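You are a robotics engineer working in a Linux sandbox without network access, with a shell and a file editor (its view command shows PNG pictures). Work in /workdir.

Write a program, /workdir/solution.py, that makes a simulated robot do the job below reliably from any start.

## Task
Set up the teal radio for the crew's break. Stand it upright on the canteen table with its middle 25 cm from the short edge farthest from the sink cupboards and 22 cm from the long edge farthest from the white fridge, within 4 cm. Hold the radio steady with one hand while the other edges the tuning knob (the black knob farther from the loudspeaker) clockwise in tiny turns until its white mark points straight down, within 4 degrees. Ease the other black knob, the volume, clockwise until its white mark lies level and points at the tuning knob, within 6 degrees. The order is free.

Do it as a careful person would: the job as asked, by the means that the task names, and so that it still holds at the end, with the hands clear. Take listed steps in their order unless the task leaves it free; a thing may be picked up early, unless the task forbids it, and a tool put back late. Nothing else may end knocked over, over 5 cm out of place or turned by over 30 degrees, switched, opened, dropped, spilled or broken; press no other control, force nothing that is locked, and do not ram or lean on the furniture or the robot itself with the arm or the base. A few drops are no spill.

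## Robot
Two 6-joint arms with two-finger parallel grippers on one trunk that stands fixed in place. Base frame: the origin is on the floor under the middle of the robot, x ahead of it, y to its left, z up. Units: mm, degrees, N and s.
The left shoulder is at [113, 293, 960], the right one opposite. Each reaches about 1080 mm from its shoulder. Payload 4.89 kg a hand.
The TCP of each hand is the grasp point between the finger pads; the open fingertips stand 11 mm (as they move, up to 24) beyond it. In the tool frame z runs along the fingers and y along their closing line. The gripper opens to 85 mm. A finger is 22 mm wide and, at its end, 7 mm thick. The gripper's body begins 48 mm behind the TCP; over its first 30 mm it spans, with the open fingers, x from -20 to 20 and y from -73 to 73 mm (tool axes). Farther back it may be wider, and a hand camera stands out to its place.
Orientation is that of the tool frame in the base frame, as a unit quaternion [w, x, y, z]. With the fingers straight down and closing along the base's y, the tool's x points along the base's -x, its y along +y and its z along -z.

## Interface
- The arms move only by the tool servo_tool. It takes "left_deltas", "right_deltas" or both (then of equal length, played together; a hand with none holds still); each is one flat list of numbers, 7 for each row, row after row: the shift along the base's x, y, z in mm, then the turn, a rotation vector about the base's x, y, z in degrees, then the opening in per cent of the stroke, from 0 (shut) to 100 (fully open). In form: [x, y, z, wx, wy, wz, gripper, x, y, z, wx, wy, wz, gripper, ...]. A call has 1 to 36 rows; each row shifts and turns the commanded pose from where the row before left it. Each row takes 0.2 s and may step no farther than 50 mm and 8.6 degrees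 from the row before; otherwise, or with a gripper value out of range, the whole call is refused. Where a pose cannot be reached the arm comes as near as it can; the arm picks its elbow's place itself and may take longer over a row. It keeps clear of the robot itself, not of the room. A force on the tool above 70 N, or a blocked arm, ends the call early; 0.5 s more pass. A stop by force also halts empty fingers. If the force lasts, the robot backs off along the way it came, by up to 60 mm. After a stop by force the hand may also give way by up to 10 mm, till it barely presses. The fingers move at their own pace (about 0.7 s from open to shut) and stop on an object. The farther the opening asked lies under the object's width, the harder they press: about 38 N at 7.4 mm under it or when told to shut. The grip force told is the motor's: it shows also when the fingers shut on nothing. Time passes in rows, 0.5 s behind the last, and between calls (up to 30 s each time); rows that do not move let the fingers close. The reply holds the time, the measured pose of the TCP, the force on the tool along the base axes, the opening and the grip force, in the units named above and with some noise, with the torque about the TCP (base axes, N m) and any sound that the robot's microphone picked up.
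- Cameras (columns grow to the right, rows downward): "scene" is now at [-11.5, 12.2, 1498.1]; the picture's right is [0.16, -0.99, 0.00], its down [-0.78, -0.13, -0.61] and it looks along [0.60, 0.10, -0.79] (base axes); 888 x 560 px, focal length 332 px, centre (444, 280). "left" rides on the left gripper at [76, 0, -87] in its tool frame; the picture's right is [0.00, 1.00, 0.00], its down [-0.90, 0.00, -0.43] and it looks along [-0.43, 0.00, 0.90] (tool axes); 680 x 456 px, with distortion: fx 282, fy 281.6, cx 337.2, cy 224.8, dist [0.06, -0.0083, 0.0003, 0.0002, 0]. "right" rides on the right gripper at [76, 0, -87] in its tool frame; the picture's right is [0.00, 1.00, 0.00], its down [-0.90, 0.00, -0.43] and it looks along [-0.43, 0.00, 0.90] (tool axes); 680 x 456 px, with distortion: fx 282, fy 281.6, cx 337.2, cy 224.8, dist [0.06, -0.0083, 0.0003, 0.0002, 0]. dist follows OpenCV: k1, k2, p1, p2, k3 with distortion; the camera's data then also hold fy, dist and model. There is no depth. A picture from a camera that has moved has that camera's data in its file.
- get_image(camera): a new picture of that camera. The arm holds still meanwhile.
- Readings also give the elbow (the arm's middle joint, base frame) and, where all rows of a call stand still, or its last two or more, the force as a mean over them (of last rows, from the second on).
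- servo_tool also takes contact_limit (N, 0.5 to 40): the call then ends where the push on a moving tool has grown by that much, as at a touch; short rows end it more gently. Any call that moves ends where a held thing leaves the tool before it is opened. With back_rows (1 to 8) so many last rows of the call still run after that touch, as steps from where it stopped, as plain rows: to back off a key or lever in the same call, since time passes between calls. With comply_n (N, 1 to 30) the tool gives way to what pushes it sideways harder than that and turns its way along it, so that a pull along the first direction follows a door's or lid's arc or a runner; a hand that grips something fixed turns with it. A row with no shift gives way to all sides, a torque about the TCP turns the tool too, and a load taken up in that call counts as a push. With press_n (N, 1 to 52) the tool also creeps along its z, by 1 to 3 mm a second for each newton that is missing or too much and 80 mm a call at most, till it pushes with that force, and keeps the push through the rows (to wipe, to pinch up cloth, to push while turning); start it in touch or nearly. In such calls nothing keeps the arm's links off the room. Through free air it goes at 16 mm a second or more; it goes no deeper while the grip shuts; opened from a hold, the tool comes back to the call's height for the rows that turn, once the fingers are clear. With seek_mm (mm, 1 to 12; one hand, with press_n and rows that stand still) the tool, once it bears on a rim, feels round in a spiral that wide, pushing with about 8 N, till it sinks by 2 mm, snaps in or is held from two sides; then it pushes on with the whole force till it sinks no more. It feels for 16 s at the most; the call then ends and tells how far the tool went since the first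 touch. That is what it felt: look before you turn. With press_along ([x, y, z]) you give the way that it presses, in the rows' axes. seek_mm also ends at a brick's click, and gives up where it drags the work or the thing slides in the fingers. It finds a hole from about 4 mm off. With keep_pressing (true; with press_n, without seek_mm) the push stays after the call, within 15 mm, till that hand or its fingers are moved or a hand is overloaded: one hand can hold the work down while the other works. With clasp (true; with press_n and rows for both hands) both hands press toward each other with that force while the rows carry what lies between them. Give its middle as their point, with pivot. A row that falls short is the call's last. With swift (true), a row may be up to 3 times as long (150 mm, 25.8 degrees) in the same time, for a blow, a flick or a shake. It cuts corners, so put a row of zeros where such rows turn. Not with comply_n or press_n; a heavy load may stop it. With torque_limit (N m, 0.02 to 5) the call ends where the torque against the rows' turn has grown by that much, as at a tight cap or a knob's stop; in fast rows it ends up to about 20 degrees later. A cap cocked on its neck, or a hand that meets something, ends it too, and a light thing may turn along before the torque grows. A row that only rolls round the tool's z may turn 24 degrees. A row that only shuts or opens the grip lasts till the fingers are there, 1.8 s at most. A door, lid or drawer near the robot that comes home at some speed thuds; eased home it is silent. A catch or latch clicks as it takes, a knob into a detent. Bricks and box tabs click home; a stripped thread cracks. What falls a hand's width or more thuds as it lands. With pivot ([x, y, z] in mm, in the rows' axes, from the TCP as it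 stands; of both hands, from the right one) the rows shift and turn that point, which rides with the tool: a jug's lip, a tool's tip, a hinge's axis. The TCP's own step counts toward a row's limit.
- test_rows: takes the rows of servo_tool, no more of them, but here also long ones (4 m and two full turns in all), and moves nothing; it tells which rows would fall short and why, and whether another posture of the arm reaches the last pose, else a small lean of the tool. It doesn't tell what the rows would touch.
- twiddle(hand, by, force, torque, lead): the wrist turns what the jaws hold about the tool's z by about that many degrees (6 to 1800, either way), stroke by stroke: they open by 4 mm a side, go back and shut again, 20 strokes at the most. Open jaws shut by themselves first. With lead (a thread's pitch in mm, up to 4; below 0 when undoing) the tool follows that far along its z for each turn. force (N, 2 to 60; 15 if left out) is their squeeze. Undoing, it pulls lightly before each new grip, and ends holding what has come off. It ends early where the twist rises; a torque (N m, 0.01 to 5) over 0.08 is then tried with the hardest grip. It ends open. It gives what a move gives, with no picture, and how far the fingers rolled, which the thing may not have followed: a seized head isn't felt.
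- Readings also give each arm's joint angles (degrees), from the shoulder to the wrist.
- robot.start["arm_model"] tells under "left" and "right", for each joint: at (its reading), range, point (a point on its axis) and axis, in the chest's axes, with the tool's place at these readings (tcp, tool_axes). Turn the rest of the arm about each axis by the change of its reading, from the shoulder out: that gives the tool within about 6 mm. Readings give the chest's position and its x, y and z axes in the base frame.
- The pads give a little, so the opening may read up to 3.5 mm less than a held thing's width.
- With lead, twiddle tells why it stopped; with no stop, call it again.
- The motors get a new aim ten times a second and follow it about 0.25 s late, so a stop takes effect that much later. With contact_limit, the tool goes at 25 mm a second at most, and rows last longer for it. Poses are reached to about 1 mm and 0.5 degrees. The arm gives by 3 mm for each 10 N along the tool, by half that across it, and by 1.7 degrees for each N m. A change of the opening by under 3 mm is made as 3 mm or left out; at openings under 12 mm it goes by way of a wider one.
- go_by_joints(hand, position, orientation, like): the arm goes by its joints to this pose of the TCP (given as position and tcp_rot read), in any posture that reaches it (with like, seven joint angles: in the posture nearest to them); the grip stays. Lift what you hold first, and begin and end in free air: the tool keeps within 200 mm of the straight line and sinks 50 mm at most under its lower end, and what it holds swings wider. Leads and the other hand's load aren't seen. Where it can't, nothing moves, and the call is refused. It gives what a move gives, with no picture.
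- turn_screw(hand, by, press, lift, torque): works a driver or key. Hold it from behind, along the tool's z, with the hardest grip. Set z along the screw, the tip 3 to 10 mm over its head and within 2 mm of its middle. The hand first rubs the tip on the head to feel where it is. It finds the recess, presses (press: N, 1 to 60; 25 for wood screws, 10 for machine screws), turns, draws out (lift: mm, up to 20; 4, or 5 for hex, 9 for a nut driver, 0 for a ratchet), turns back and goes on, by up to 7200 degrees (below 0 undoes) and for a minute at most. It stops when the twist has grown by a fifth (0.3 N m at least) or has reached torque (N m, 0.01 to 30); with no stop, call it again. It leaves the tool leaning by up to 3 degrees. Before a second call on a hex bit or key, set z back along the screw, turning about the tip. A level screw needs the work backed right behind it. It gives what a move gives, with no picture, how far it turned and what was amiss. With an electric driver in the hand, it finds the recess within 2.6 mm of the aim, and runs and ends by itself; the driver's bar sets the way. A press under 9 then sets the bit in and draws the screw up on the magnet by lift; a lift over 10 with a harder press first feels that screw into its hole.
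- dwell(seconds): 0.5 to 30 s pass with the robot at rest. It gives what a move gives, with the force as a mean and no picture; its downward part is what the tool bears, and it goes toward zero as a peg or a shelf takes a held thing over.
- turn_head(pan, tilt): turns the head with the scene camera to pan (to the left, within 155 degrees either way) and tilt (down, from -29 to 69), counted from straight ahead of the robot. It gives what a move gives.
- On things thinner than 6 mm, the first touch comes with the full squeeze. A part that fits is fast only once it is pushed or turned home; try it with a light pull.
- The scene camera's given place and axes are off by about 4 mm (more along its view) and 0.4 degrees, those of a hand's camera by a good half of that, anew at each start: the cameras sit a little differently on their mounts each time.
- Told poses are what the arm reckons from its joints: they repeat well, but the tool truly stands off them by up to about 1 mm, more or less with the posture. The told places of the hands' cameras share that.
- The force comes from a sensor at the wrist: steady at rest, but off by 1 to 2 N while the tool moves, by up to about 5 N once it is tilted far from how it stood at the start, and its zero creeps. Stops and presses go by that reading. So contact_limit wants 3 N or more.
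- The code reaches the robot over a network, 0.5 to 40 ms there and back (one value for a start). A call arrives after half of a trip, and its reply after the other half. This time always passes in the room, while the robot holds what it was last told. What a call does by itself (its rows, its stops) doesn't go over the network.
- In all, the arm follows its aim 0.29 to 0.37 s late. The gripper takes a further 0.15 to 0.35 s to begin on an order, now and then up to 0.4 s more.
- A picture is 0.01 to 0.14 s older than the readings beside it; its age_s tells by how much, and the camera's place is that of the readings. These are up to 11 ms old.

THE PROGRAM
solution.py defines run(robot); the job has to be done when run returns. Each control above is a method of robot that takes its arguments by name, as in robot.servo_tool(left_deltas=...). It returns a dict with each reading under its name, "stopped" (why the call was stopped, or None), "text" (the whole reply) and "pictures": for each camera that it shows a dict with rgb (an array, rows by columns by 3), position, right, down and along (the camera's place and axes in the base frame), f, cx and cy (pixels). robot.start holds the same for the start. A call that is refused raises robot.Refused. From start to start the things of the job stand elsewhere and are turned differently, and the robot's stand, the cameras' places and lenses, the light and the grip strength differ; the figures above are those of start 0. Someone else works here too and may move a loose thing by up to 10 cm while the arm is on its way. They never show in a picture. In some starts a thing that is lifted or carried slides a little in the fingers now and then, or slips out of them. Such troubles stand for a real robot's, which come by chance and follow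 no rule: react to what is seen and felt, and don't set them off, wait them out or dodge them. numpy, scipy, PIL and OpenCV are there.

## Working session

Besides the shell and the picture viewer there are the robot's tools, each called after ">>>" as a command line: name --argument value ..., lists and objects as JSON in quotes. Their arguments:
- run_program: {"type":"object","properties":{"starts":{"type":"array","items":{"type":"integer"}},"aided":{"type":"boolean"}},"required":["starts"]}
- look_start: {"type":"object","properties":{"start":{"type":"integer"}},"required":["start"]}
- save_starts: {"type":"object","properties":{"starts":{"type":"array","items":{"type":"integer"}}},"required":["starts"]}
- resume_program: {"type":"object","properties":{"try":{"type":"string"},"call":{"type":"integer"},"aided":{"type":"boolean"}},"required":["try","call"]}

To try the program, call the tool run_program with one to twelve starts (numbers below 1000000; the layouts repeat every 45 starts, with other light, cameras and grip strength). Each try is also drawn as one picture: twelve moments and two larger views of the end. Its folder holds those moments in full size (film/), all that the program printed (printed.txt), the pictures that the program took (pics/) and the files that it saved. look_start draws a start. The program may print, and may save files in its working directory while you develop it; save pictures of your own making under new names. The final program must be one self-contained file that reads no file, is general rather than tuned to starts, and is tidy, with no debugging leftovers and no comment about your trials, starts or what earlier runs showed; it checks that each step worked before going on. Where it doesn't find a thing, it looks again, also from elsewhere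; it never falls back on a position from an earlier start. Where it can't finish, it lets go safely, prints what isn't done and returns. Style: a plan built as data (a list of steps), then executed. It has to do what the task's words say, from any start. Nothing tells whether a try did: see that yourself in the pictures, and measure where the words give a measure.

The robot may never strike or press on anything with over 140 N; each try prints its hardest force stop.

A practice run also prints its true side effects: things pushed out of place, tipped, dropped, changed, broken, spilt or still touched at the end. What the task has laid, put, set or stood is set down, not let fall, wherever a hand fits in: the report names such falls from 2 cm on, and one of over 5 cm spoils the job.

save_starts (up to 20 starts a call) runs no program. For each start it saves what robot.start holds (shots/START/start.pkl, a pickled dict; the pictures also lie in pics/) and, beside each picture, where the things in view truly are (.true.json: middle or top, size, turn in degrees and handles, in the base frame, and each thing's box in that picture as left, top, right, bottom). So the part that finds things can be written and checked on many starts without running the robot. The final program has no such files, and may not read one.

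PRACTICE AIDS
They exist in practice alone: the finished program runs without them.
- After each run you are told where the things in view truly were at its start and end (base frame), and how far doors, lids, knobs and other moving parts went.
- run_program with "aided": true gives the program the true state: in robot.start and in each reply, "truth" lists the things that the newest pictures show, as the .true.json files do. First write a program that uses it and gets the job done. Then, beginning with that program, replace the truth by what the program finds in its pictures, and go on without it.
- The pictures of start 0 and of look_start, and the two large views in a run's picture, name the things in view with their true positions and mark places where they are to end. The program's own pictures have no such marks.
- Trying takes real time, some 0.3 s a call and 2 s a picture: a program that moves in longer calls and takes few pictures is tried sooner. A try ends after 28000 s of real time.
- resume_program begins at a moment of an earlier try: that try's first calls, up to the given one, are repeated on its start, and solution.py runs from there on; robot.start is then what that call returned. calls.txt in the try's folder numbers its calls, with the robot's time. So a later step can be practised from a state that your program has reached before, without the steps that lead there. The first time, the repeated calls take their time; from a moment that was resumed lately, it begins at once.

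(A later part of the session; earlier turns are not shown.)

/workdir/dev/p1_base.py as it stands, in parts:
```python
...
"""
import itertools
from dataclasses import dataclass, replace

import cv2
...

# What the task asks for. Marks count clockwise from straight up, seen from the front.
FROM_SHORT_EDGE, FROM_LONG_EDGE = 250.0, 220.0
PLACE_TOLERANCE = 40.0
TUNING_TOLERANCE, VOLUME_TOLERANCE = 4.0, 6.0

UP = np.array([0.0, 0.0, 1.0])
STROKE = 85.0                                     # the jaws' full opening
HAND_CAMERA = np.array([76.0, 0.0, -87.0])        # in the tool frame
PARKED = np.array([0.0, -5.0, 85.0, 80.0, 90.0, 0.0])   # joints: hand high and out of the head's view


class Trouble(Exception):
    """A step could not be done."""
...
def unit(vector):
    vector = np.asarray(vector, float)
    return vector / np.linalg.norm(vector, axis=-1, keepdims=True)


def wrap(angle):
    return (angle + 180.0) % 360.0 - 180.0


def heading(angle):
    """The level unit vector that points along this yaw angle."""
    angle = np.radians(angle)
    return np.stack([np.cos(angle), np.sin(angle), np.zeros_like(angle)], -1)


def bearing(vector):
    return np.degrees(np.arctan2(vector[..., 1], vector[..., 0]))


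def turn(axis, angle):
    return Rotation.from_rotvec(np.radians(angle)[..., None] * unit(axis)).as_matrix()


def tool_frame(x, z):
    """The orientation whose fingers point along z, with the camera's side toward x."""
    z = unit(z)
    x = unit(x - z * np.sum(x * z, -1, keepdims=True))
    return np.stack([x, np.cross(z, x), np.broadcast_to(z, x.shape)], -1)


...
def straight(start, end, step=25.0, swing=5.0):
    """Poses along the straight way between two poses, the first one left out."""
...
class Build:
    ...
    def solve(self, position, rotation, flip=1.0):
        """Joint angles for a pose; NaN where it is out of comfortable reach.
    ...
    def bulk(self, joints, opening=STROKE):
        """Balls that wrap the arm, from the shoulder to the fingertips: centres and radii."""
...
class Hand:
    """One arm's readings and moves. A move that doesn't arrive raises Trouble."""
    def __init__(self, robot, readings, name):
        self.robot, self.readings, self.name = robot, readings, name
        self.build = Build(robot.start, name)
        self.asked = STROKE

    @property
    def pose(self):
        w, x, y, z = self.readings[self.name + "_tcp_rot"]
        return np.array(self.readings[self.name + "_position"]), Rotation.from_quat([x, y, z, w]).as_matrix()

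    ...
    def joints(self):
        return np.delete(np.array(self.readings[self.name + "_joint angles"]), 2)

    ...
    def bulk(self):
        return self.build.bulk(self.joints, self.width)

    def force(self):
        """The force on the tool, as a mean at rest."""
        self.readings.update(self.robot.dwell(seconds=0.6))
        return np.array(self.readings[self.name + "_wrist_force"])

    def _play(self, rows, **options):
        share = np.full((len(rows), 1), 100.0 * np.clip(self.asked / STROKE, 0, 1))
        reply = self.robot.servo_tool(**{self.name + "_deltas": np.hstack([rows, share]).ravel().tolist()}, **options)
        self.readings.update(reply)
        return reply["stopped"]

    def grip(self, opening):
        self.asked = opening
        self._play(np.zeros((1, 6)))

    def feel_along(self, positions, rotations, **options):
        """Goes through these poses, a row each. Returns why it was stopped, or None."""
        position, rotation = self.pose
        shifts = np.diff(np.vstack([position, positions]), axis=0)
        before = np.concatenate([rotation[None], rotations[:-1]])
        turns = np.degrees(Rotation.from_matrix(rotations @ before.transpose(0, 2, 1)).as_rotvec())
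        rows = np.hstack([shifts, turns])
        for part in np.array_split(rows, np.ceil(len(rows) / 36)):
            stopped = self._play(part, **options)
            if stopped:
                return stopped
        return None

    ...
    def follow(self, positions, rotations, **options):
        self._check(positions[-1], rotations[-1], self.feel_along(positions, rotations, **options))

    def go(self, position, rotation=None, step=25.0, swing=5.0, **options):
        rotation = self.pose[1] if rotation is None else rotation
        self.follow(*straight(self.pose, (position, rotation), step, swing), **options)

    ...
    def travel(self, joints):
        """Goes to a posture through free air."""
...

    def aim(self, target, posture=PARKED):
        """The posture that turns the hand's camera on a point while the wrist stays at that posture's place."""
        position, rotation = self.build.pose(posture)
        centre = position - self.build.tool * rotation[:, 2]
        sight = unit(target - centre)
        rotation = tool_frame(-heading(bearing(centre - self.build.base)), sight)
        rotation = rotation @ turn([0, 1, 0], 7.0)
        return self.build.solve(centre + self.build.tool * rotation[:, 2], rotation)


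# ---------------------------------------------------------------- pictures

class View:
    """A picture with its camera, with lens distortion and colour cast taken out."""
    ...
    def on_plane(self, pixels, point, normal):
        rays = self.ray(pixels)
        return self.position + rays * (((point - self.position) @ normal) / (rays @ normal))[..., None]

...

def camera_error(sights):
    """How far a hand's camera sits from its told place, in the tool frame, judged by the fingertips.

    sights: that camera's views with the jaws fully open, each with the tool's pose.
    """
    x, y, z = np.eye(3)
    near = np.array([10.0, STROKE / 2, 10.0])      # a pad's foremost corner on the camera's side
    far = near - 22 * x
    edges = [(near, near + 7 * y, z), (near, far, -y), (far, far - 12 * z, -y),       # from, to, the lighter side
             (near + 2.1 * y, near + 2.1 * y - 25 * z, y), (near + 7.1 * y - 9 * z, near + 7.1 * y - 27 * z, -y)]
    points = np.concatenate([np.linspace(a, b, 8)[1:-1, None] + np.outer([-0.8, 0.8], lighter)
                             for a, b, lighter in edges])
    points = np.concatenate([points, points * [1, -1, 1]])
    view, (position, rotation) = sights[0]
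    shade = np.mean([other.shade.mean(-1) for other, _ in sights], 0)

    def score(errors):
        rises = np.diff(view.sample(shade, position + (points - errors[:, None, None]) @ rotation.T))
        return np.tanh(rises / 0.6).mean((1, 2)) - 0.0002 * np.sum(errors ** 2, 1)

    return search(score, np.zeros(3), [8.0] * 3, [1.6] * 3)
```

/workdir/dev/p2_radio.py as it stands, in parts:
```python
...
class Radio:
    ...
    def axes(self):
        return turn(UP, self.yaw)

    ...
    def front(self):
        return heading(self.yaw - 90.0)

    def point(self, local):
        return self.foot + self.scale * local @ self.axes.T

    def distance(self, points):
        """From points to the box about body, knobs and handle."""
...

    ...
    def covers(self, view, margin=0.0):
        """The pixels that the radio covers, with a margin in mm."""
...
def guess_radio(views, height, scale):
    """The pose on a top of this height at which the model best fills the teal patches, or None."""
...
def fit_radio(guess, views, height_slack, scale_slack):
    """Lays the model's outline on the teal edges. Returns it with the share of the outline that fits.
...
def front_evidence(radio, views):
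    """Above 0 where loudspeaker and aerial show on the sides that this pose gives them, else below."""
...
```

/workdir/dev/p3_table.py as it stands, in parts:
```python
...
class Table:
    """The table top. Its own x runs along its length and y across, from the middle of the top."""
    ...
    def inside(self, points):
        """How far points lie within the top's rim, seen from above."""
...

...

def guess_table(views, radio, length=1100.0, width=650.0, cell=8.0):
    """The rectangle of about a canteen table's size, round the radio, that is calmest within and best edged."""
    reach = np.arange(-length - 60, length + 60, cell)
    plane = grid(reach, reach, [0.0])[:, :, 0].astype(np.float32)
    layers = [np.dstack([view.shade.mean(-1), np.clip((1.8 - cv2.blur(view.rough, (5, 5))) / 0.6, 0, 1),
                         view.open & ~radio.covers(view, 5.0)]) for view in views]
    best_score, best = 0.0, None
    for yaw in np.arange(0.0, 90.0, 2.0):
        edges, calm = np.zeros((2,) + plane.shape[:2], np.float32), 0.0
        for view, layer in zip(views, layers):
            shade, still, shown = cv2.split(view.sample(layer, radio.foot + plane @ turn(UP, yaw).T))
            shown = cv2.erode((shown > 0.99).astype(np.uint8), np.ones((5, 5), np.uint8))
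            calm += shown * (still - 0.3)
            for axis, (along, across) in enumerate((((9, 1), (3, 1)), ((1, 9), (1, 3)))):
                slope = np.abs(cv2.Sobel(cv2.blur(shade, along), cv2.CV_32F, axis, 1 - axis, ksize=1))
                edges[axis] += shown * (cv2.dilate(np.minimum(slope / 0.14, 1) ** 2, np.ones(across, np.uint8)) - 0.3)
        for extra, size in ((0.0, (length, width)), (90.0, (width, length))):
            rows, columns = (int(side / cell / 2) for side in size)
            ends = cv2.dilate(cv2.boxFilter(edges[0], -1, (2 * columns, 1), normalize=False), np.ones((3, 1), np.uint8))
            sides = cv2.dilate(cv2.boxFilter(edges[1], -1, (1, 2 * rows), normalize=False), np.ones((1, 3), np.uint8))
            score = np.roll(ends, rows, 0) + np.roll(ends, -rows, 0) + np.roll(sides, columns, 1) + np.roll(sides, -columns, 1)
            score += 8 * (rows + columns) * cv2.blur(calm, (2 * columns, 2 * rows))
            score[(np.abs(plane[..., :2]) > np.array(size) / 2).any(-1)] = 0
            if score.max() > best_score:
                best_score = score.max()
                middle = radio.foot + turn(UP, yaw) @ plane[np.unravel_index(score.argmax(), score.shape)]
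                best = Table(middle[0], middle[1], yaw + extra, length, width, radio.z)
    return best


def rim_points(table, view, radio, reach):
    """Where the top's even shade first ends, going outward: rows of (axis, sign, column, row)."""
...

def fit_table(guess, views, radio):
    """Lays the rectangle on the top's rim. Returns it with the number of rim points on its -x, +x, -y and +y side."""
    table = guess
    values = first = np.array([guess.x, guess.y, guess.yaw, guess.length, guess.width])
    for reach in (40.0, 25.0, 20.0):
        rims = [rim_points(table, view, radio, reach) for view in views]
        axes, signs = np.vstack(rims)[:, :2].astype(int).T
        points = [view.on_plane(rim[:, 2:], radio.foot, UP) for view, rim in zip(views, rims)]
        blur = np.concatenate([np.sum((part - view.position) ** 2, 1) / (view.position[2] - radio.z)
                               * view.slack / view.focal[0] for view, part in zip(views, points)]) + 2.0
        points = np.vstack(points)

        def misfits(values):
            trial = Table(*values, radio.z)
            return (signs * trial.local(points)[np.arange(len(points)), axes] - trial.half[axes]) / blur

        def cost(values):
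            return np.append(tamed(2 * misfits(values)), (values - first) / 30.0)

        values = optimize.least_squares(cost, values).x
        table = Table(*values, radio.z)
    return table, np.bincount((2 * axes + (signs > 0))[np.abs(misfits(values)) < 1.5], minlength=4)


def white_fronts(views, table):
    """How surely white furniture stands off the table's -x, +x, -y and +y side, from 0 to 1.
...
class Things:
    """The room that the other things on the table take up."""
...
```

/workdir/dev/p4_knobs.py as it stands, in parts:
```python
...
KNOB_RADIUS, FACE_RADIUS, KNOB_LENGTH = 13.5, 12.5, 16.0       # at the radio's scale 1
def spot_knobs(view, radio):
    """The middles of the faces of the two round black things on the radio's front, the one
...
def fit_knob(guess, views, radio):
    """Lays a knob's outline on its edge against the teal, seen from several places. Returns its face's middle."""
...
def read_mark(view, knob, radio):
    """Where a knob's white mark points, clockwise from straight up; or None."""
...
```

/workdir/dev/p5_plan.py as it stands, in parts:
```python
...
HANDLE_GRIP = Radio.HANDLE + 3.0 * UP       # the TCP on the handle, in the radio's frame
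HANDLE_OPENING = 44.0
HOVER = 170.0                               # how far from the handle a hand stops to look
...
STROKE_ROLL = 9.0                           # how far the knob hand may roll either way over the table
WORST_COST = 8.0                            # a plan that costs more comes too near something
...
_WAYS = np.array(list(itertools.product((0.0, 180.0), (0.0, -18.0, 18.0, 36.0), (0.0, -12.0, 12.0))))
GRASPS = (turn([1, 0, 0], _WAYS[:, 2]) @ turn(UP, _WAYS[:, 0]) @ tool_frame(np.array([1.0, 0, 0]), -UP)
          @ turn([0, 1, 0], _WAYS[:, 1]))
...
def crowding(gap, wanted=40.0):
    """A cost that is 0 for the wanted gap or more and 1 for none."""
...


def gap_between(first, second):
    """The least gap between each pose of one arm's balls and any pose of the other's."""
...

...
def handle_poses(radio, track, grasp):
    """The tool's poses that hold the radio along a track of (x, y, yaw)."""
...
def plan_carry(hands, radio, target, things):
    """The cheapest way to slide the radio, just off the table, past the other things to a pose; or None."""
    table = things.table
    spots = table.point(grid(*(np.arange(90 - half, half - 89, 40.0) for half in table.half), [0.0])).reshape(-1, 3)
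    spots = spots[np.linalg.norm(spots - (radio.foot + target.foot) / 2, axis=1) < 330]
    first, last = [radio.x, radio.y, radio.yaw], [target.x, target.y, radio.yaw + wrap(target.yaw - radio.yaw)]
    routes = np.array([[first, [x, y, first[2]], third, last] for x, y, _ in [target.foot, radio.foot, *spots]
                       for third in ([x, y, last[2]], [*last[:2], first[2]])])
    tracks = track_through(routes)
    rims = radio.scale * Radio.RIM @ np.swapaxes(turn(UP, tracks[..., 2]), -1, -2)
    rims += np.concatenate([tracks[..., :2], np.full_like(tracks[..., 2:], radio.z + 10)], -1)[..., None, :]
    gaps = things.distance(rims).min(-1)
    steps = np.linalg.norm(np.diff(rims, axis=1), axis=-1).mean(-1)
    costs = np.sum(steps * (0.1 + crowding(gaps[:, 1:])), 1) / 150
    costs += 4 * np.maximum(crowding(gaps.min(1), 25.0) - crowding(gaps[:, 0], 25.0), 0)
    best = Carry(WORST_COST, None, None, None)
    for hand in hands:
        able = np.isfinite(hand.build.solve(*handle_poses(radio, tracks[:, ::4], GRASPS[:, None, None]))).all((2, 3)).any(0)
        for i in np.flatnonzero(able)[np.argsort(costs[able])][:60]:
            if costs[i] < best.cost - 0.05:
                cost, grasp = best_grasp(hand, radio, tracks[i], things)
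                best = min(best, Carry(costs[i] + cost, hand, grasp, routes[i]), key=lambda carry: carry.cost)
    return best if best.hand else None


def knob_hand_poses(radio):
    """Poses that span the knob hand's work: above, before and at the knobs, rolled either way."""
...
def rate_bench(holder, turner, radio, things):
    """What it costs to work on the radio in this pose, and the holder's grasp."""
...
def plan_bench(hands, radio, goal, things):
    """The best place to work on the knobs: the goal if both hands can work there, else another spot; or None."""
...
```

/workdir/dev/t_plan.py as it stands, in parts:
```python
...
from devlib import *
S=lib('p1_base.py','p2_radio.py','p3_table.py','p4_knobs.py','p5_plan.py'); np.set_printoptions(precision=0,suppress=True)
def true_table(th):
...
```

```bash
cd /workdir/dev && python3 - <<'E'
s=open('p1_base.py').read()
s=s.replace("""    return Rotation.from_rotvec(np.radians(angle)[..., None] * unit(axis)).as_matrix()
""","""    spins = np.outer(np.radians(angle), unit(axis))
    return Rotation.from_rotvec(spins).as_matrix().reshape(np.shape(angle) + (3, 3))
""")
open('p1_base.py','w').write(s)
E
python3 t_plan.py | sed 's/\. / /g; s/\.\]/]/g; s/  */ /g'
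```

```text
[ 10 0 115] [ 0 36 0]
0 0.0 hold left [180 0 0] carry 0.3 left [180 0 0] [285 311 137] [250 220 137] [250 220 -22] [250 220 -22] 0.2s
1 0.0 hold left [180 0 0] carry 0.2 left [180 0 0] [170 333 48] [250 220 48] [250 220 -22] [250 220 -22] 0.2s
2 0.0 hold left [180 0 0] carry 0.2 left [180 0 0] [281 314 59] [250 220 59] [250 220 -20] [250 220 -20] 0.2s
3 0.0 hold left [180 0 0] carry 0.5 left [180 -18 0] [314 539 -38] [290 370 -38] [250 220 -38] [250 220 -26] 0.7s
4 0.0 hold left [180 0 0] carry 0.7 left [180 0 -12] [368 518 126] [290 370 126] [290 370 -22] [250 220 -22] 1.6s
5 0.0 hold left [180 0 0] carry 0.6 left [180 18 0] [314 521 -78] [250 220 -78] [250 220 -26] [250 220 -26] 1.1s
6 0.2 hold right [0 0 0] carry 0.5 right [180 0 0] [417 468 94] [330 370 94] [250 220 94] [250 220 -75] 0.3s
7 0.0 hold left [180 0 0] carry 0.3 left [0 0 0] [ 147 279 -165] [ 250 220 -165] [250 220 -26] [250 220 -26] 0.3s
8 0.0 hold left [180 0 0] carry 0.3 left [180 0 0] [248 471 81] [250 220 81] [250 220 -23] [250 220 -23] 0.2s
9 0.0 hold left [180 0 0] carry 0.3 left [0 0 0] [ 150 373 -146] [ 250 220 -146] [250 220 -22] [250 220 -22] 0.3s
10 0.1 hold left [180 0 0] carry 0.2 left [180 0 0] [305 348 -42] [290 330 -42] [250 220 -42] [250 220 -27] 0.2s
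11 0.0 hold left [180 0 0] carry 0.1 left [180 0 0] [221 317 -14] [250 220 -14] [250 220 -25] [250 220 -25] 0.2s
12 0.0 hold left [180 0 0] carry 0.2 left [180 0 0] [214 382 34] [250 220 34] [250 220 -22] [250 220 -22] 0.2s
13 0.0 hold left [180 0 0] carry 0.4 left [180 0 0] [192 438 -5] [250 220 -5] [250 220 -21] [250 220 -21] 0.4s
14 0.1 hold left [180 0 0] carry 0.6 left [ 0 -18 0] [ 345 388 -177] [ 290 330 -177] [ 250 220 -177] [250 220 -34] 1.2s
15 0.2 hold right [ 0 18 0] carry 0.2 right [0 0 0] [ 196 317 -120] [ 250 220 -120] [250 220 -66] [250 220 -66] 0.2s
16 0.0 hold left [180 0 0] carry 0.4 left [180 0 0] [250 430 -11] [250 220 -11] [250 220 -21] [250 220 -21] 0.4s
17 0.0 hold left [180 0 0] carry 0.6 left [ 0 -18 0] [ 290 553 -122] [ 250 220 -122] [250 220 -25] [250 220 -25] 1.6s
18 0.0 hold left [180 0 0] carry 0.2 left [180 0 0] [190 350 -52] [250 220 -52] [250 220 -23] [250 220 -23] 0.2s
19 0.0 hold left [180 0 0] carry 0.6 left [ 0 -18 0] [ 317 521 -165] [ 250 220 -165] [250 220 -27] [250 220 -27] 1.2s
20 0.0 hold left [180 0 0] carry 0.2 left [180 0 0] [244 362 51] [250 220 51] [250 220 -19] [250 220 -19] 0.2s
21 0.5 hold right [ 0 -18 0] carry 0.4 right [ 0 -18 0] [272 400 111] [272 400 111] [272 400 164] [250 220 164] 0.3s
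22 0.0 hold left [180 0 0] carry 0.3 left [0 0 0] [ 165 317 -131] [ 250 220 -131] [250 220 -21] [250 220 -21] 0.3s
23 0.3 hold right [ 0 18 0] carry 0.1 right [0 0 0] [ 250 314 -115] [ 250 220 -115] [ 250 220 -115] [250 220 -65] 0.2s
24 0.0 hold left [180 0 0] carry 0.2 left [180 0 0] [202 356 7] [250 220 7] [250 220 -23] [250 220 -23] 0.2s
25 0.0 hold left [180 0 0] carry 0.3 left [180 0 0] [176 327 153] [176 327 153] [176 327 -20] [250 220 -20] 0.2s
26 0.0 hold left [180 0 0] carry 0.2 left [180 0 0] [279 436 10] [250 220 10] [250 220 -27] [250 220 -27] 0.2s
27 0.0 hold left [180 0 0] carry 0.3 left [0 0 0] [ 154 334 -158] [ 250 220 -158] [250 220 -21] [250 220 -21] 0.3s
28 0.0 hold left [180 0 0] carry 0.6 left [ 0 -18 0] [ 338 502 -116] [ 250 220 -116] [250 220 -27] [250 220 -27] 1.0s
29 0.0 hold left [180 0 0] carry 0.3 left [0 0 0] [ 148 360 -128] [ 250 220 -128] [250 220 -23] [250 220 -23] 0.3s
30 0.3 hold right [ 0 18 0] carry 0.7 right [ 0 0 12] [336 610 5] [336 610 5] [336 610 -62] [250 220 -62] 2.1s
31 0.0 hold left [180 0 0] carry 0.1 left [180 0 0] [264 347 -13] [250 220 -13] [250 220 -23] [250 220 -23] 0.2s
32 0.0 hold left [180 0 0] carry 0.2 left [180 0 0] [153 324 -42] [250 220 -42] [250 220 -23] [250 220 -23] 0.2s
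33 0.0 hold left [180 0 0] carry 0.9 left [180 18 12] [402 532 -99] [250 220 -99] [250 220 -28] [250 220 -28] 1.8s
34 0.2 hold right [0 0 0] carry 0.2 right [0 0 0] [223 349 -39] [250 220 -39] [250 220 -79] [250 220 -79] 0.2s
35 0.0 hold left [180 0 0] carry 0.5 left [180 -18 0] [316 490 23] [250 220 23] [250 220 -23] [250 220 -23] 0.3s
36 0.0 hold left [180 0 0] carry 0.3 left [0 0 0] [242 304 178] [250 220 178] [250 220 -26] [250 220 -26] 0.2s
37 0.0 hold left [180 0 0] carry 0.6 left [180 -18 0] [256 535 101] [250 370 101] [250 370 -24] [250 220 -24] 1.4s
38 0.2 hold right [0 0 0] carry 0.1 right [0 0 0] [ 363 195 -100] [ 250 220 -100] [250 220 -80] [250 220 -80] 0.2s
39 0.1 hold left [180 0 0] carry 0.3 left [0 0 0] [258 322 176] [250 220 176] [250 220 -29] [250 220 -29] 0.3s
40 0.0 hold left [180 0 0] carry 0.3 left [0 0 0] [ 225 401 -168] [ 250 220 -168] [250 220 -24] [250 220 -24] 0.3s
41 0.0 hold left [180 0 0] carry 0.3 left [180 0 0] [290 375 132] [290 375 132] [290 375 -35] [250 220 -35] 0.2s
42 0.9 hold left [180 -18 0] carry 0.3 left [180 -18 0] [343 571 -20] [343 571 -20] [343 571 -79] [340 500 -79] 1.3s
43 0.0 hold left [180 0 0] carry 0.2 left [180 0 0] [204 309 61] [250 220 61] [250 220 -23] [250 220 -23] 0.2s
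44 0.2 hold right [0 0 0] carry 0.3 right [0 0 0] [258 451 177] [250 220 177] [250 220 -78] [250 220 -78] 0.2s
```

```bash
cd /workdir/dev && python3 - <<'E'
s=open('p1_base.py').read()
s=s.replace("""PARKED = np.array([0.0, -5.0, 85.0, 80.0, 90.0, 0.0])   # joints: hand high and out of the head's view
""","""PARKED = np.array([0.0, -5.0, 85.0, 80.0, 90.0, 0.0])       # joints: hand high and out of the head's view
LEVELLED = np.array([0.0, -5.0, 105.0, 10.0, -90.0, 0.0])   # the same with the hand level, its camera on top
""")
s=s.replace("""TUNING_TOLERANCE, VOLUME_TOLERANCE = 4.0, 6.0
""","").replace("# What the task asks for. Marks count clockwise from straight up, seen from the front.","# Where the task wants the radio's middle.")
s=s.replace("""        self.asked = STROKE

""","""        self.asked = STROKE
        self.way_out = []                   # poses by which it came out of free air
        self.shades = []                    # its camera's pictures of the open jaws
        self.camera_error = np.zeros(3)

""")
s=s.replace("""        rows = np.hstack([shifts, turns])
""","""        rows = np.vstack([np.hstack([shifts, turns]), np.zeros((2, 6))])      # the last rows let the arm settle
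""")
a=s.index("    def aim(self"); b=s.index("# ---------------------------------------------------------------- pictures")
s=s[:a]+'''    def aim(self, target, reach=0.0):
        """The high posture that turns the hand's camera on a point, the wrist up to reach nearer than when parked."""
        position, rotation = self.build.pose(PARKED)
        wrist = position - self.build.tool * rotation[:, 2]
        nearer = (target - wrist) * [1, 1, 0]
        wrist += unit(nearer) * min(reach, np.linalg.norm(nearer))
        wrist[1] = -self.build.side * max(-self.build.side * wrist[1], 40.0)      # it keeps to its own side
        rotation = tool_frame(-heading(bearing(wrist - self.build.base)), target - wrist) @ turn([0, 1, 0], 12.0)
        return self.build.solve(wrist + self.build.tool * rotation[:, 2], rotation)


'''+s[b:]
s=s.replace('''def camera_error(sights):''','def camera_error(view, pose, shade):').replace('''    sights: that camera's views with the jaws fully open, each with the tool's pose.
''','''    shade: the mean of that camera's pictures with the jaws fully open.
''').replace('''    view, (position, rotation) = sights[0]
    shade = np.mean([other.shade.mean(-1) for other, _ in sights], 0)
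''','''    position, rotation = pose
''')
open('p1_base.py','w').write(s)
s=open('p5_plan.py').read()
s=s.replace("""    costs = np.sum(steps * (0.1 + crowding(gaps[:, 1:])), 1) / 150
""","""    costs = np.sum(steps * (0.1 + crowding(gaps, 60.0) + 0.2 * (table.inside(rims).min(-1) < 0))[:, 1:], 1) / 150
""")
open('p5_plan.py','w').write(s)
E
cat > p6_job.py <<'E'


# ---------------------------------------------------------------- the steps

USUAL_TABLE_HEIGHT = 730.0      # only where the search for the radio begins
LIFT = 14.0                     # the radio is carried this low, so that a slip does no harm
BAR = 12.0                      # the handle's thickness
KNOB_SEAT = 13.5                # the TCP's distance from the face of a knob that it grips
KNOB_PLAY, KNOB_PINCH = 7.0, 2.5        # the opening over a knob's width when loose, and under it when gripping


@dataclass(frozen=True)
class Setting:
    """What a knob is to be set to. Marks count clockwise from straight up, seen from the front."""
    knob: str
    toward: str             # "down", or the name of the knob that the mark is to point at
    tolerance: float
    stroke: float           # the most that one grip turns it


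class Job:
    """What has been found out so far, and the steps. A step that didn't work raises Trouble."""

    def __init__(self, robot):
        self.robot = robot
        self.readings = dict(robot.start)
        self.hands = [Hand(robot, self.readings, name) for name in ("left", "right")]
        self.sights = []            # wide views, each with the radio as it stood then
        self.radio = self.table = self.goal = self.things = self.bench = self.carrier = None
        self.knobs = {}
        self.knobs_set = False

    # ---- looking

    def picture(self, camera):
        reply = self.robot.get_image(camera=camera)
        self.readings.update(reply)
        balls = [np.concatenate(part) for part in zip(*(hand.bulk() for hand in self.hands))]
        view = View(camera, reply["pictures"][camera], balls)
        for hand in self.hands:
            if hand.name == camera:
                if hand.width > STROKE - 1 and len(hand.shades) < 6:
                    hand.shades.append(view.shade.mean(-1))
                    hand.camera_error = camera_error(view, hand.pose, np.mean(hand.shades, 0))
                view.position += hand.pose[1] @ hand.camera_error
        return view

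    def head_view(self, pan, tilt):
        self.readings.update(self.robot.turn_head(pan=float(np.clip(pan, -150, 150)), tilt=tilt))
        return self.picture("scene")

    def hand_views(self, target, reach=0.0):
        """A view of a point from each hand that can safely be turned on it."""
        views = []
        for hand in self.hands:
            posture = hand.aim(target, reach)
            if np.isfinite(posture).all() and self.gap_on_way(hand, [posture]) > 20:
                hand.travel(posture)
                views.append(self.picture(hand.name))
                hand.travel(PARKED)
        return views

    def keep(self, views):
        self.sights += [(view, self.radio) for view in views]

    def find_radio(self):
        known = self.radio
        height, scale = (known.z, known.scale) if known else (USUAL_TABLE_HEIGHT, 1.0)
        slacks = (4.0, 0.008) if known else (30.0, 0.05)
        first_pan = bearing(known.foot) if known else self.readings["head pan, tilt"][0]
        for pan, reach in itertools.product(first_pan + np.array([0, -45, 45, -90, 90]), (0.0, 200.0)):
            views = [self.head_view(pan, 47)]
            guess = guess_radio(views, height, scale)
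            views += self.hand_views(guess.foot if guess else 800 * heading(pan) + height * UP, reach)
            radio = find_radio(views, height, scale, *slacks) if len(views) > 1 else None
            if radio and front_evidence(radio, views) > 0.15:
                self.radio = radio
                self.keep(views)
                return
        raise Trouble("no upright teal radio is to be seen")

    def find_table(self):
        """Finds the top, and which of its ends is the sink's and which side the fridge's."""
        for reach in (250.0, 120.0):
            self.keep(self.hand_views(self.radio.foot - 150 * heading(bearing(self.radio.foot)), reach))
            guess = guess_table(self.sights)
            self.table, support = fit_table(guess, self.sights) if guess else (None, np.zeros(4))
            if np.sort(support)[1] >= 6 and support.sum() >= 50:
                return
        raise Trouble("the table's edges are not to be seen")

    def find_place(self):
        """Measures off the goal from the edges farthest from the sink cupboards and the fridge."""
        looks = [self.table.point(np.array([x, y, -280.0])) for x, y in ((1500, 0), (-1500, 0), (0, 1200), (0, -1200))]
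        looks.sort(key=lambda look: abs(bearing(look)))
        while True:
            white = white_fronts([view for view, _ in self.sights], self.table).reshape(2, 2)
            leads = white[:, 1] - white[:, 0]
            if np.abs(leads).min() > (0.45 if looks else 0.15):
                break
            if not looks:
                raise Trouble("the sink cupboards and the fridge are not both to be seen")
            look = looks.pop(0)
            self.keep([self.head_view(bearing(look), 35)] + (self.hand_views(look) if look[0] > 0 else []))
        away = -np.sign(leads)
        insets = np.array([FROM_SHORT_EDGE, FROM_LONG_EDGE])
        for share in (0.6, 0.0):
            self.keep(self.hand_views(self.table.point(np.append(away * (self.table.half - share * insets), 0)), 200.0))
            self.table, support = fit_table(self.table, self.sights)
            if support.reshape(2, 2)[[0, 1], (away > 0).astype(int)].min() >= 8:
                self.goal = self.table.point(np.append(away * (self.table.half - insets), 0))
                return
        raise Trouble("the edges to measure from are not to be seen")

    def map_things(self):
        self.things = Things(self.table, self.sights)

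    def look_down(self, hand):
        """Finds the radio anew under a hand. Returns the view."""
        view = self.picture(hand.name)
        seen, share = fit_radio(self.radio, [view], 4.0, 0.008)
        if share < 0.7:
            seen = find_radio([view], self.radio.z, self.radio.scale, 4.0, 0.008)
        if seen is None:
            raise Trouble("the radio isn't under the hand")
        self.radio = replace(seen, yaw=self.radio.yaw + wrap(2 * (seen.yaw - self.radio.yaw)) / 2)
        return view

    def stands_like(self, pose, shift, angle):
        return np.linalg.norm((self.radio.foot - pose.foot)[:2]) < shift and abs(wrap(self.radio.yaw - pose.yaw)) < angle

    def off_goal(self):
        return np.linalg.norm((self.radio.foot - self.goal)[:2])

    # ---- moving through free air

    def gap_on_way(self, hand, postures):
        """How near an arm comes to the other one and to the table's things on its way through these postures."""
        way = np.vstack([np.linspace(a, b, 16) for a, b in zip([hand.joints] + postures, postures)])
        centres, radii = hand.build.bulk(way, hand.width)
        other, = (other for other in self.hands if other is not hand)
        gap = gap_between((centres, radii), other.bulk()).min()
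        if self.things:
            gap = min(gap, (self.things.distance(centres) - radii).min() + 25, (self.radio.distance(centres) - radii).min())
        return gap

    def move(self, hand, posture):
        """Takes a hand to a posture at once, or with the arm's swing first or last, whichever is clear."""
        if not np.isfinite(posture).all():
            raise Trouble(f"the {hand.name} hand doesn't reach")
        ways = [[posture], [np.append(posture[0], hand.joints[1:]), posture], [np.append(hand.joints[0], posture[1:]), posture]]
        gaps = [min(self.gap_on_way(hand, way), 40.0) for way in ways]
        if max(gaps) < min(0.0, self.gap_on_way(hand, [hand.joints]) - 5):
            raise Trouble(f"the {hand.name} arm has no clear way")
        for station in ways[np.argmax(gaps)]:
            hand.travel(station)

    def advance(self, hand, position, rotation, **options):
        """A move toward the work, which back_out will undo."""
        hand.way_out.append(hand.pose)
        hand.go(position, rotation, **options)

    def back_out(self, hand):
        """Sets down what the hand carries, lets go, and goes back to free air by the way it came."""
        if self.carrier is hand:
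            self.set_down()
        loose = HANDLE_OPENING if hand.flip > 0 else 2 * KNOB_RADIUS * self.radio.scale + KNOB_PLAY
        if hand.asked < loose - 1:
            hand.grip(loose)
        while hand.way_out:
            hand.go(*hand.way_out[-1], step=15.0)
            hand.way_out.pop()

    def park(self, hands):
        for hand in sorted(hands, key=lambda hand: (hand.flip, -hand.joints[0])):
            self.back_out(hand)
            self.move(hand, PARKED if hand.flip > 0 else LEVELLED)
        for hand in hands:
            hand.travel(PARKED)
            if hand.asked < STROKE:
                hand.grip(STROKE)

    def raise_hands(self):
        for hand in self.hands:
            rise = hand.build.pose(PARKED)[0][2] - 90 - hand.pose[0][2]
            if rise > 0:
                hand.go(hand.pose[0] + rise * UP)
        self.park(self.hands)

    def stand_back(self):
        self.park(self.hands)

    # ---- handling the radio

    def take(self, hand, grasp):
        """Shuts a hand on the handle, looking again on the way. Returns False if the radio has been moved."""
        def pose(back):
            rotation = self.radio.axes @ grasp
            return self.radio.point(HANDLE_GRIP) - back * rotation[:, 2], rotation

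        expected = self.radio
        self.move(hand, hand.build.solve(*pose(HOVER)))
        views = [self.look_down(hand)]
        self.keep(views)
        if not self.stands_like(expected, 15.0, 6.0):
            return False
        expected = self.radio
        hand.grip(HANDLE_OPENING)
        self.advance(hand, *pose(50.0), contact_limit=8)
        views.append(self.look_down(hand))
        if not self.stands_like(expected, 8.0, 4.0):
            self.back_out(hand)
            return False
        self.radio = fit_radio(self.radio, views, 8.0, 0.02)[0]
        self.advance(hand, *pose(0.0), step=5.0, contact_limit=6)
        hand.unloaded = hand.force()
        hand.grip(0.0)
        self.check_hold(hand)
        return True

    def check_hold(self, hand):
        if abs(hand.width - BAR) > 4.5 or hand.squeeze < 8:
            raise Trouble(f"the {hand.name} hand hasn't got the radio's handle")

    def set_down(self):
        """Lowers the carried radio till the table bears it."""
        hand, self.carrier = self.carrier, None
        if hand.width > BAR / 2:
            position, rotation = hand.pose
            lowest = np.append(position[:2], self.radio.point(HANDLE_GRIP)[2] - 4)
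            hand.feel_along(*straight(hand.pose, (lowest, rotation), step=2.0), contact_limit=8)

    def carry(self, way):
        """Carries the gripped radio through the planned stations, sets it down and sees where it stands."""
        hand = self.carrier = way.hand
        position, rotation = hand.pose
        hover = hand.way_out[0]
        hand.way_out = []
        try:
            hand.go(position + LIFT * UP, step=3.0)
            if (hand.unloaded - hand.force())[2] < 3:
                raise Trouble("the radio didn't come up with the hand")
            stations = np.vstack([[*position[:2], way.stations[0, 2] + wrap(self.radio.yaw - way.stations[0, 2])],
                                  way.stations[1:]])
            track = np.vstack([np.linspace(a, b, 2 + int(np.linalg.norm((b - a) / [14.0, 14.0, 4.0])))
                               for a, b in zip(stations, stations[1:])])
            positions, rotations = handle_poses(self.radio, track, way.grasp)
            positions[:, 2] = hand.pose[0][2]
            hand.follow(positions, rotations)
            self.check_hold(hand)
        finally:
            self.set_down()
            position, rotation = hand.pose
            hand.way_out = [(position - HOVER * rotation[:, 2], rotation)]
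            self.radio = replace(self.radio, x=position[0], y=position[1], yaw=bearing((rotation @ way.grasp.T)[:, 0]))
        self.back_out(hand)
        self.keep([self.look_down(hand)])

    def bring(self, targets, arrived):
        """Moves the radio to the cheapest of these poses, until it is seen to have arrived."""
        for _ in range(4):
            if arrived():
                return
            ways = [plan_carry(self.hands, self.radio, target, self.things) for target in targets]
            if not any(ways):
                raise Trouble("neither hand has a clear way to carry the radio")
            way = min(filter(None, ways), key=lambda way: way.cost)
            self.park([hand for hand in self.hands if hand is not way.hand])
            if self.take(way.hand, way.grasp):
                self.carry(way)
            self.map_things()
        if not arrived():
            raise Trouble("the radio doesn't stand where it was put")

    def bring_to_bench(self):
        self.bench = plan_bench(self.hands, self.radio, self.goal, self.things)
        if self.bench is None:
            raise Trouble("there is no free spot where both hands reach the radio")
        self.bring([self.bench.radio], lambda: self.stands_like(self.bench.radio, 12.0, 7.0))

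    def bring_to_goal(self):
        targets = [replace(self.radio, x=self.goal[0], y=self.goal[1], yaw=yaw) for yaw in np.arange(0.0, 360.0, 15.0)]
        self.bring(targets, lambda: self.off_goal() < PLACE_TOLERANCE / 2)

    def check_place(self):
        self.find_radio()
        if self.off_goal() > 0.6 * PLACE_TOLERANCE:
            raise Trouble(f"the radio stands {self.off_goal():.0f} mm from its place")

    def hold(self):
        """One hand takes the standing radio by its handle; the other is levelled before, in free air."""
        holder, turner = self.bench.holder, self.bench.turner
        self.park(self.hands)
        turner.travel(LEVELLED)
        cost, grasp = rate_bench(holder, turner, self.radio, self.things)
        if cost > WORST_COST:
            raise Trouble("the hands have no room at the radio")
        if not self.take(holder, grasp):
            raise Trouble("the radio has been moved")

    # ---- the knobs

    def level(self, roll=0.0):
        """The knob hand's orientation, rolled clockwise by an angle."""
        return tool_frame(UP, -self.radio.front) @ turn(UP, roll)

    def find_knobs(self):
        hand = self.bench.turner
        above, _, *stands = knob_hand_poses(self.radio)[0][:4]
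        self.move(hand, hand.build.solve(above, self.level(), flip=-1.0))
        self.advance(hand, np.mean(stands, 0) + 60 * UP, self.level())
        self.advance(hand, np.mean(stands, 0) + 10 * UP, self.level(), contact_limit=8)
        views, spots = [], None
        for stand in (stands[0], stands[1], np.mean(stands, 0) - 25 * self.radio.front):
            hand.go(stand + 10 * UP, self.level(), step=12.0)
            views.append(self.picture(hand.name))
            spots = spot_knobs(views[-1], self.radio) or spots
        if spots is None:
            raise Trouble("the two knobs are not to be seen")
        self.knobs = {name: fit_knob(spot, views, self.radio) for name, spot in zip(("tuning", "volume"), spots)}

    def still_to_turn(self, setting, view):
        """How far clockwise the picture shows a mark to be from its aim; below 0 if it is a little past it."""
        knob = self.knobs[setting.knob]
        mark = read_mark(view, knob, self.radio)
        if mark is None:
            raise Trouble(f"the {setting.knob} knob's mark is not to be seen")
        aim = 180.0 if setting.toward == "down" else 90.0 * np.sign((self.knobs[setting.toward] - knob) @ self.radio.axes[:, 0])
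        return (aim - mark + 30.0) % 360.0 - 30.0

    def set_knob(self, setting):
        """Grips, turns a little, lets go and looks, until the mark points as it should."""
        hand = self.bench.turner
        width = 2 * KNOB_RADIUS * self.radio.scale
        seat = self.knobs[setting.knob] + KNOB_SEAT * self.radio.front
        hand.grip(width + KNOB_PLAY)
        hand.go(seat + 30 * self.radio.front, self.level(), step=12.0)
        self.advance(hand, seat, self.level(), step=4.0, contact_limit=5)
        rest = self.still_to_turn(setting, self.picture(hand.name))
        for _ in range(6 + int(1.5 * abs(rest) / setting.stroke)):
            if -setting.tolerance / 2 < rest < 1.0:
                break
            self.check_hold(self.bench.holder)
            hand.grip(width - KNOB_PINCH)
            if hand.squeeze < 4:
                hand.grip(hand.width - 3.0)
            if hand.squeeze < 4:
                raise Trouble(f"the fingers haven't got the {setting.knob} knob")
            hand.roll(np.clip(rest, -setting.stroke, setting.stroke))
            hand.grip(width + KNOB_PLAY)
            hand.go(seat, self.level())
            rest = self.still_to_turn(setting, self.picture(hand.name))
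        else:
            raise Trouble(f"the {setting.knob} knob doesn't follow the fingers")
        hand.go(*hand.way_out.pop(), step=6.0)

    def check_marks(self, *settings):
        hand = self.bench.turner
        hand.go(np.mean(list(self.knobs.values()), 0) + 50 * self.radio.front, self.level(), step=12.0)
        hand.grip(STROKE)
        view = self.picture(hand.name)
        for setting in settings:
            if abs(self.still_to_turn(setting, view)) > 0.75 * setting.tolerance:
                raise Trouble(f"the {setting.knob} knob's mark is off")
        self.knobs_set = True


# ---------------------------------------------------------------- the plan

@dataclass(frozen=True)
class Step:
    text: str
    action: Callable
    arguments: tuple = ()
    needed: Callable = lambda job: True


def place_unknown(job):
    return job.goal is None


def knobs_unset(job):
    return not job.knobs_set


TUNING = Setting("tuning", toward="down", tolerance=4.0, stroke=4.0)
VOLUME = Setting("volume", toward="tuning", tolerance=6.0, stroke=STROKE_ROLL)

PLAN = [
    Step("raise the hands out of the way", Job.raise_hands),
    Step("find the radio", Job.find_radio),
    Step("find the table's edges", Job.find_table, needed=place_unknown),
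    Step("find the radio's place", Job.find_place, needed=place_unknown),
    Step("see what else stands on the table", Job.map_things),
    Step("stand the radio where both hands reach it", Job.bring_to_bench, needed=knobs_unset),
    Step("hold the radio steady", Job.hold, needed=knobs_unset),
    Step("find the knobs", Job.find_knobs, needed=knobs_unset),
    Step("ease the volume knob round", Job.set_knob, (VOLUME,), knobs_unset),
    Step("edge the tuning knob round", Job.set_knob, (TUNING,), knobs_unset),
    Step("check both marks", Job.check_marks, (VOLUME, TUNING), knobs_unset),
    Step("let go of the radio", Job.stand_back),
    Step("stand the radio at its place", Job.bring_to_goal),
    Step("take the hands clear", Job.stand_back),
    Step("check the radio's place", Job.check_place),
]
ROUNDS = 7      # after a trouble the hands are taken clear and the plan is gone through anew


def run(robot):
    job = Job(robot)
    for _ in range(ROUNDS):
        steps = [step for step in PLAN if step.needed(job)]
        try:
            while steps:
                steps[0].action(job, *steps[0].arguments)
                steps.pop(0)
            print("Done: the radio stands at its place with both knobs set.")
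            return
        except (Trouble, robot.Refused) as trouble:
            print(f"Couldn't {steps[0].text}: {trouble}")
        try:
            job.stand_back()
        except (Trouble, robot.Refused) as trouble:
            print(f"Couldn't take the hands clear: {trouble}")
            break
    print("Not done: " + "; ".join(step.text for step in steps) + ".")
E
python3 - <<'E'
s=open('/workdir/dev/p1_base.py').read()
s=s.replace('''    def feel_along(self''','''    def roll(self, angle):
        """Turns slowly about the fingers' own line."""
        count = int(np.ceil(abs(angle) / 1.25))
        stopped = self._play(np.tile(np.append(np.zeros(3), angle / count * self.pose[1][:, 2]), (count, 1)))
        if stopped:
            raise Trouble(f"the {self.name} hand's turn was {stopped}")

    def feel_along(self''')
s=s.replace("""        self.camera_error = np.zeros(3)
""","""        self.camera_error = np.zeros(3)
        self.unloaded = np.zeros(3)         # the force that it read before it gripped
""")
open('/workdir/dev/p1_base.py','w').write(s)
s=open('/workdir/dev/p3_table.py').read()
s=s.replace("def guess_table(views, radio, length","def guess_table(sights, length").replace("""                         view.open & ~radio.covers(view, 5.0)]) for view in views]
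    best_score""","""                         view.open & ~radio.covers(view, 5.0)]) for view, radio in sights]
    radio = sights[-1][1]
    best_score""").replace("        for view, layer in zip(views, layers):\n            shade, still","        for (view, _), layer in zip(sights, layers):\n            shade, still")
s=s.replace("def fit_table(guess, views, radio):","def fit_table(guess, sights):").replace("""    table = guess
    values = first""","""    table, views = guess, [view for view, _ in sights]
    values = first""").replace("rim_points(table, view, radio, reach) for view in views]","rim_points(table, view, radio, reach) for view, radio in sights]").replace("view.on_plane(rim[:, 2:], radio.foot, UP)","view.on_plane(rim[:, 2:], guess.z * UP, UP)").replace("(view.position[2] - radio.z)","(view.position[2] - guess.z)").replace("Table(*values, radio.z)","Table(*values, guess.z)")
open('/workdir/dev/p3_table.py','w').write(s)
s=open('/workdir/dev/p1_base.py').read()
s=s.replace("import itertools\n","import itertools\nfrom collections.abc import Callable\n")
open('/workdir/dev/p1_base.py','w').write(s)
s=open('/workdir/dev/p6_job.py').read()
s=s.replace("        hover = hand.way_out[0]\n","")
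open('/workdir/dev/p6_job.py','w').write(s)
E
cat > /workdir/dev/devfoot.py <<'E'


# ---- dev footer
import pickle, time
_run = run
class _Spy:
    def __init__(s, r):
        s._r = r; s.start = r.start; s.Refused = r.Refused; s.log = []; s.th = {t['name']: t for t in r.start.get('truth', [])}; s.n = 0; s.step = ''; s.rd = dict(r.start)
    def __getattr__(s, name):
        def call(**kw):
            s.n += 1
            rep = getattr(s._r, name)(**kw); s.rd.update(rep)
            for t in rep.get('truth') or []: s.th[t['name']] = t
            if rep.get('stopped') and 'as much as was asked' not in rep['stopped']: _say('  call', s.n, rep['stopped'])
            if name == 'get_image':
                p = dict(rep['pictures'][kw['camera']]); p['rgb'] = cv2.imencode('.png', p['rgb'])[1]
                s.log.append((s.step, kw['camera'], p, {k: v for k, v in s.rd.items() if k not in ('pictures', 'text', 'truth', 'arm_model')}, dict(s.th), s.n))
            else: _out.write(f'   {s.n} {name} {[k for k in kw]} ' + ' '.join(f"{h[0]} {rep.get(h+'_position')} F{rep.get(h+'_wrist_force')} w{rep.get(h+'_grip_width')} g{rep.get(h+'_gripper_force')}" for h in ('left', 'right')) + f" t{rep.get('clock')} {[v for k, v in rep.items() if 'sound' in k or 'hear' in k]}\n")
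            return rep
        return call
def _say(*a, loud=True):
    _out.write(' '.join(map(str, a)) + '\n')
    if loud: print(*a)
def run(robot):
    global _out, read_mark, plan_carry
    _out = open('dev.txt', 'w'); np.set_printoptions(precision=1, suppress=True)
    spy = _Spy(robot); t0 = time.time(); state = []
    def rerr(job):
        t = spy.th.get('radio'); r = job.radio
        if not (t and r): return str(r and (r.foot, round(r.yaw, 1), round(r.scale, 3)))
        return f"radio err {r.foot - [*t['centre'][:2], t['foot_top_z'][0]]} yaw {wrap(r.yaw - t['yaw']):.1f} sc {r.scale / t['size'][0] * 260:.3f}"
    def wrapped(step):
        def act(job, *a):
            spy.step = step.text
            try: step.action(job, *a)
            finally:
                state.append((step.text, [None if x is None else tuple(vars(x).values()) for x in (job.radio, job.table)], job.goal, dict(job.knobs), [tuple(vars(r).values()) for v, r in job.sights], [v.position for v, r in job.sights]))
                extra = ''; T = spy.th.get('canteen table top'); n = step.action.__name__
                if n == 'find_place' and T and job.goal is not None: extra = f"goal err {(job.goal - T['top']) @ turn(UP, T['yaw']) + [T['size'][0] / 2 + 8 - 250, T['size'][1] / 2 + 8 - 220, 0]}"
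                if n == 'find_knobs' and 'radio tuning knob' in spy.th: extra = ' '.join(str((k - spy.th[f'radio {m} knob']['pivot']) @ job.radio.axes + [0, 16, 0]) for m, k in job.knobs.items()) + f' cam {job.bench.turner.camera_error}'
                if n == 'bring_to_bench' and job.bench: extra = f'cost {job.bench.cost:.2f} holder {job.bench.holder.name}'
                _say(f'[{spy.n} {time.time() - t0:.0f}s] {n}', rerr(job), extra, loud=False)
        return replace(step, action=act)
    PLAN[:] = [wrapped(s) for s in PLAN]
    ld = Job.look_down
    def look(job, hand):
        v = ld(job, hand); _say('  look', rerr(job), loud=False); return v
    Job.look_down = look
    stt = Job.still_to_turn
    def still(job, setting, view):
        r = stt(job, setting, view); _say(f'  {setting.knob} rest {r:.1f}', [spy.th.get(f'radio {m} knob', {}).get('now') for m in ('tuning', 'volume')], loud=False); return r
    Job.still_to_turn = still
    cr = Job.carry
    def carry(job, way):
        _say(f'  carry {way.cost:.2f} {way.hand.name}', _WAYS[np.abs(GRASPS - way.grasp).sum((1, 2)).argmin()], *way.stations.round(), rerr(job), loud=False); cr(job, way)
    Job.carry = carry
    try: _run(spy)
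    finally:
        _out.close(); pickle.dump(({k: v for k, v in robot.start.items() if k != 'pictures'}, spy.log, state), open('log.pkl', 'wb'))
E
cat > /workdir/dev/mk.sh <<'E'
#!/bin/sh
cd /workdir/dev; cat p1_base.py p2_radio.py p3_table.py p4_knobs.py p5_plan.py p6_job.py > ../solution.py
[ "$1" = final ] || cat devfoot.py >> ../solution.py
python3 -c "import ast;ast.parse(open('/workdir/solution.py').read())" && (python3 -m pyflakes /workdir/solution.py 2>/dev/null; wc -l /workdir/solution.py)
E
chmod +x /workdir/dev/mk.sh; /workdir/dev/mk.sh; cd /workdir && python3 -B -c "import solution"; df -h /workdir | tail -1
```

```text
1482 /workdir/solution.py
/dev/vda        252G  1.9G   80G   3% /
```

>>> run_program --starts '[0]' --aided true

```text
start 0: the program ran to its end; ended at 273 s after 160 calls; force stops 0; side effects: none; picture: runs/010_start0/film.png
truly, at the start (base frame, mm): radio middle [772.0, 217.0, 827.0], turned 97.0 degrees; canteen table top top [984.0, 58.0, 731.0], turned -40.0 degrees; spray bottle trigger middle [753.0, 538.0, 956.0], turned to -0.0 degrees (shut 0.0, open 20.0); spray bottle middle [788.0, 526.0, 866.0], turned -20.0 degrees; dish cloth middle [865.0, -6.0, 732.0], its own corners [[774.0, -72.0, 731.0], [775.0, -72.0, 733.0], [871.0, 102.0, 732.0], [869.0, 104.0, 731.0]], 52% lying open
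truly, at the end (base frame, mm): radio middle [686.0, 170.0, 827.0], turned -62.0 degrees; canteen table top top [984.0, 58.0, 731.0], turned -40.0 degrees; radio tuning knob middle [688.0, 59.0, 787.0], turned to 180.1 degrees (shut 0.0, open 270.0); radio volume knob middle [666.0, 100.0, 787.0], turned to 90.0 degrees (shut 0.0, open 270.0); spray bottle trigger middle [753.0, 538.0, 956.0], turned to -0.0 degrees (shut 0.0, open 20.0)
truly, parts that move: spray bottle trigger turns from 0 (shut) to 20 (open) degrees: -0 at the start, -0 to -0 on the way, -0 at the end; radio tuning knob turns from 0 (shut) to 270 (open) degrees: 140 at the start, 140 to 180.3 on the way, 180.1 at the end; radio volume knob turns from 0 (shut) to 270 (open) degrees: 40 at the start, 40 to 90.3 on the way, 90 at the end
Done: the radio stands at its place with both knobs set.
```

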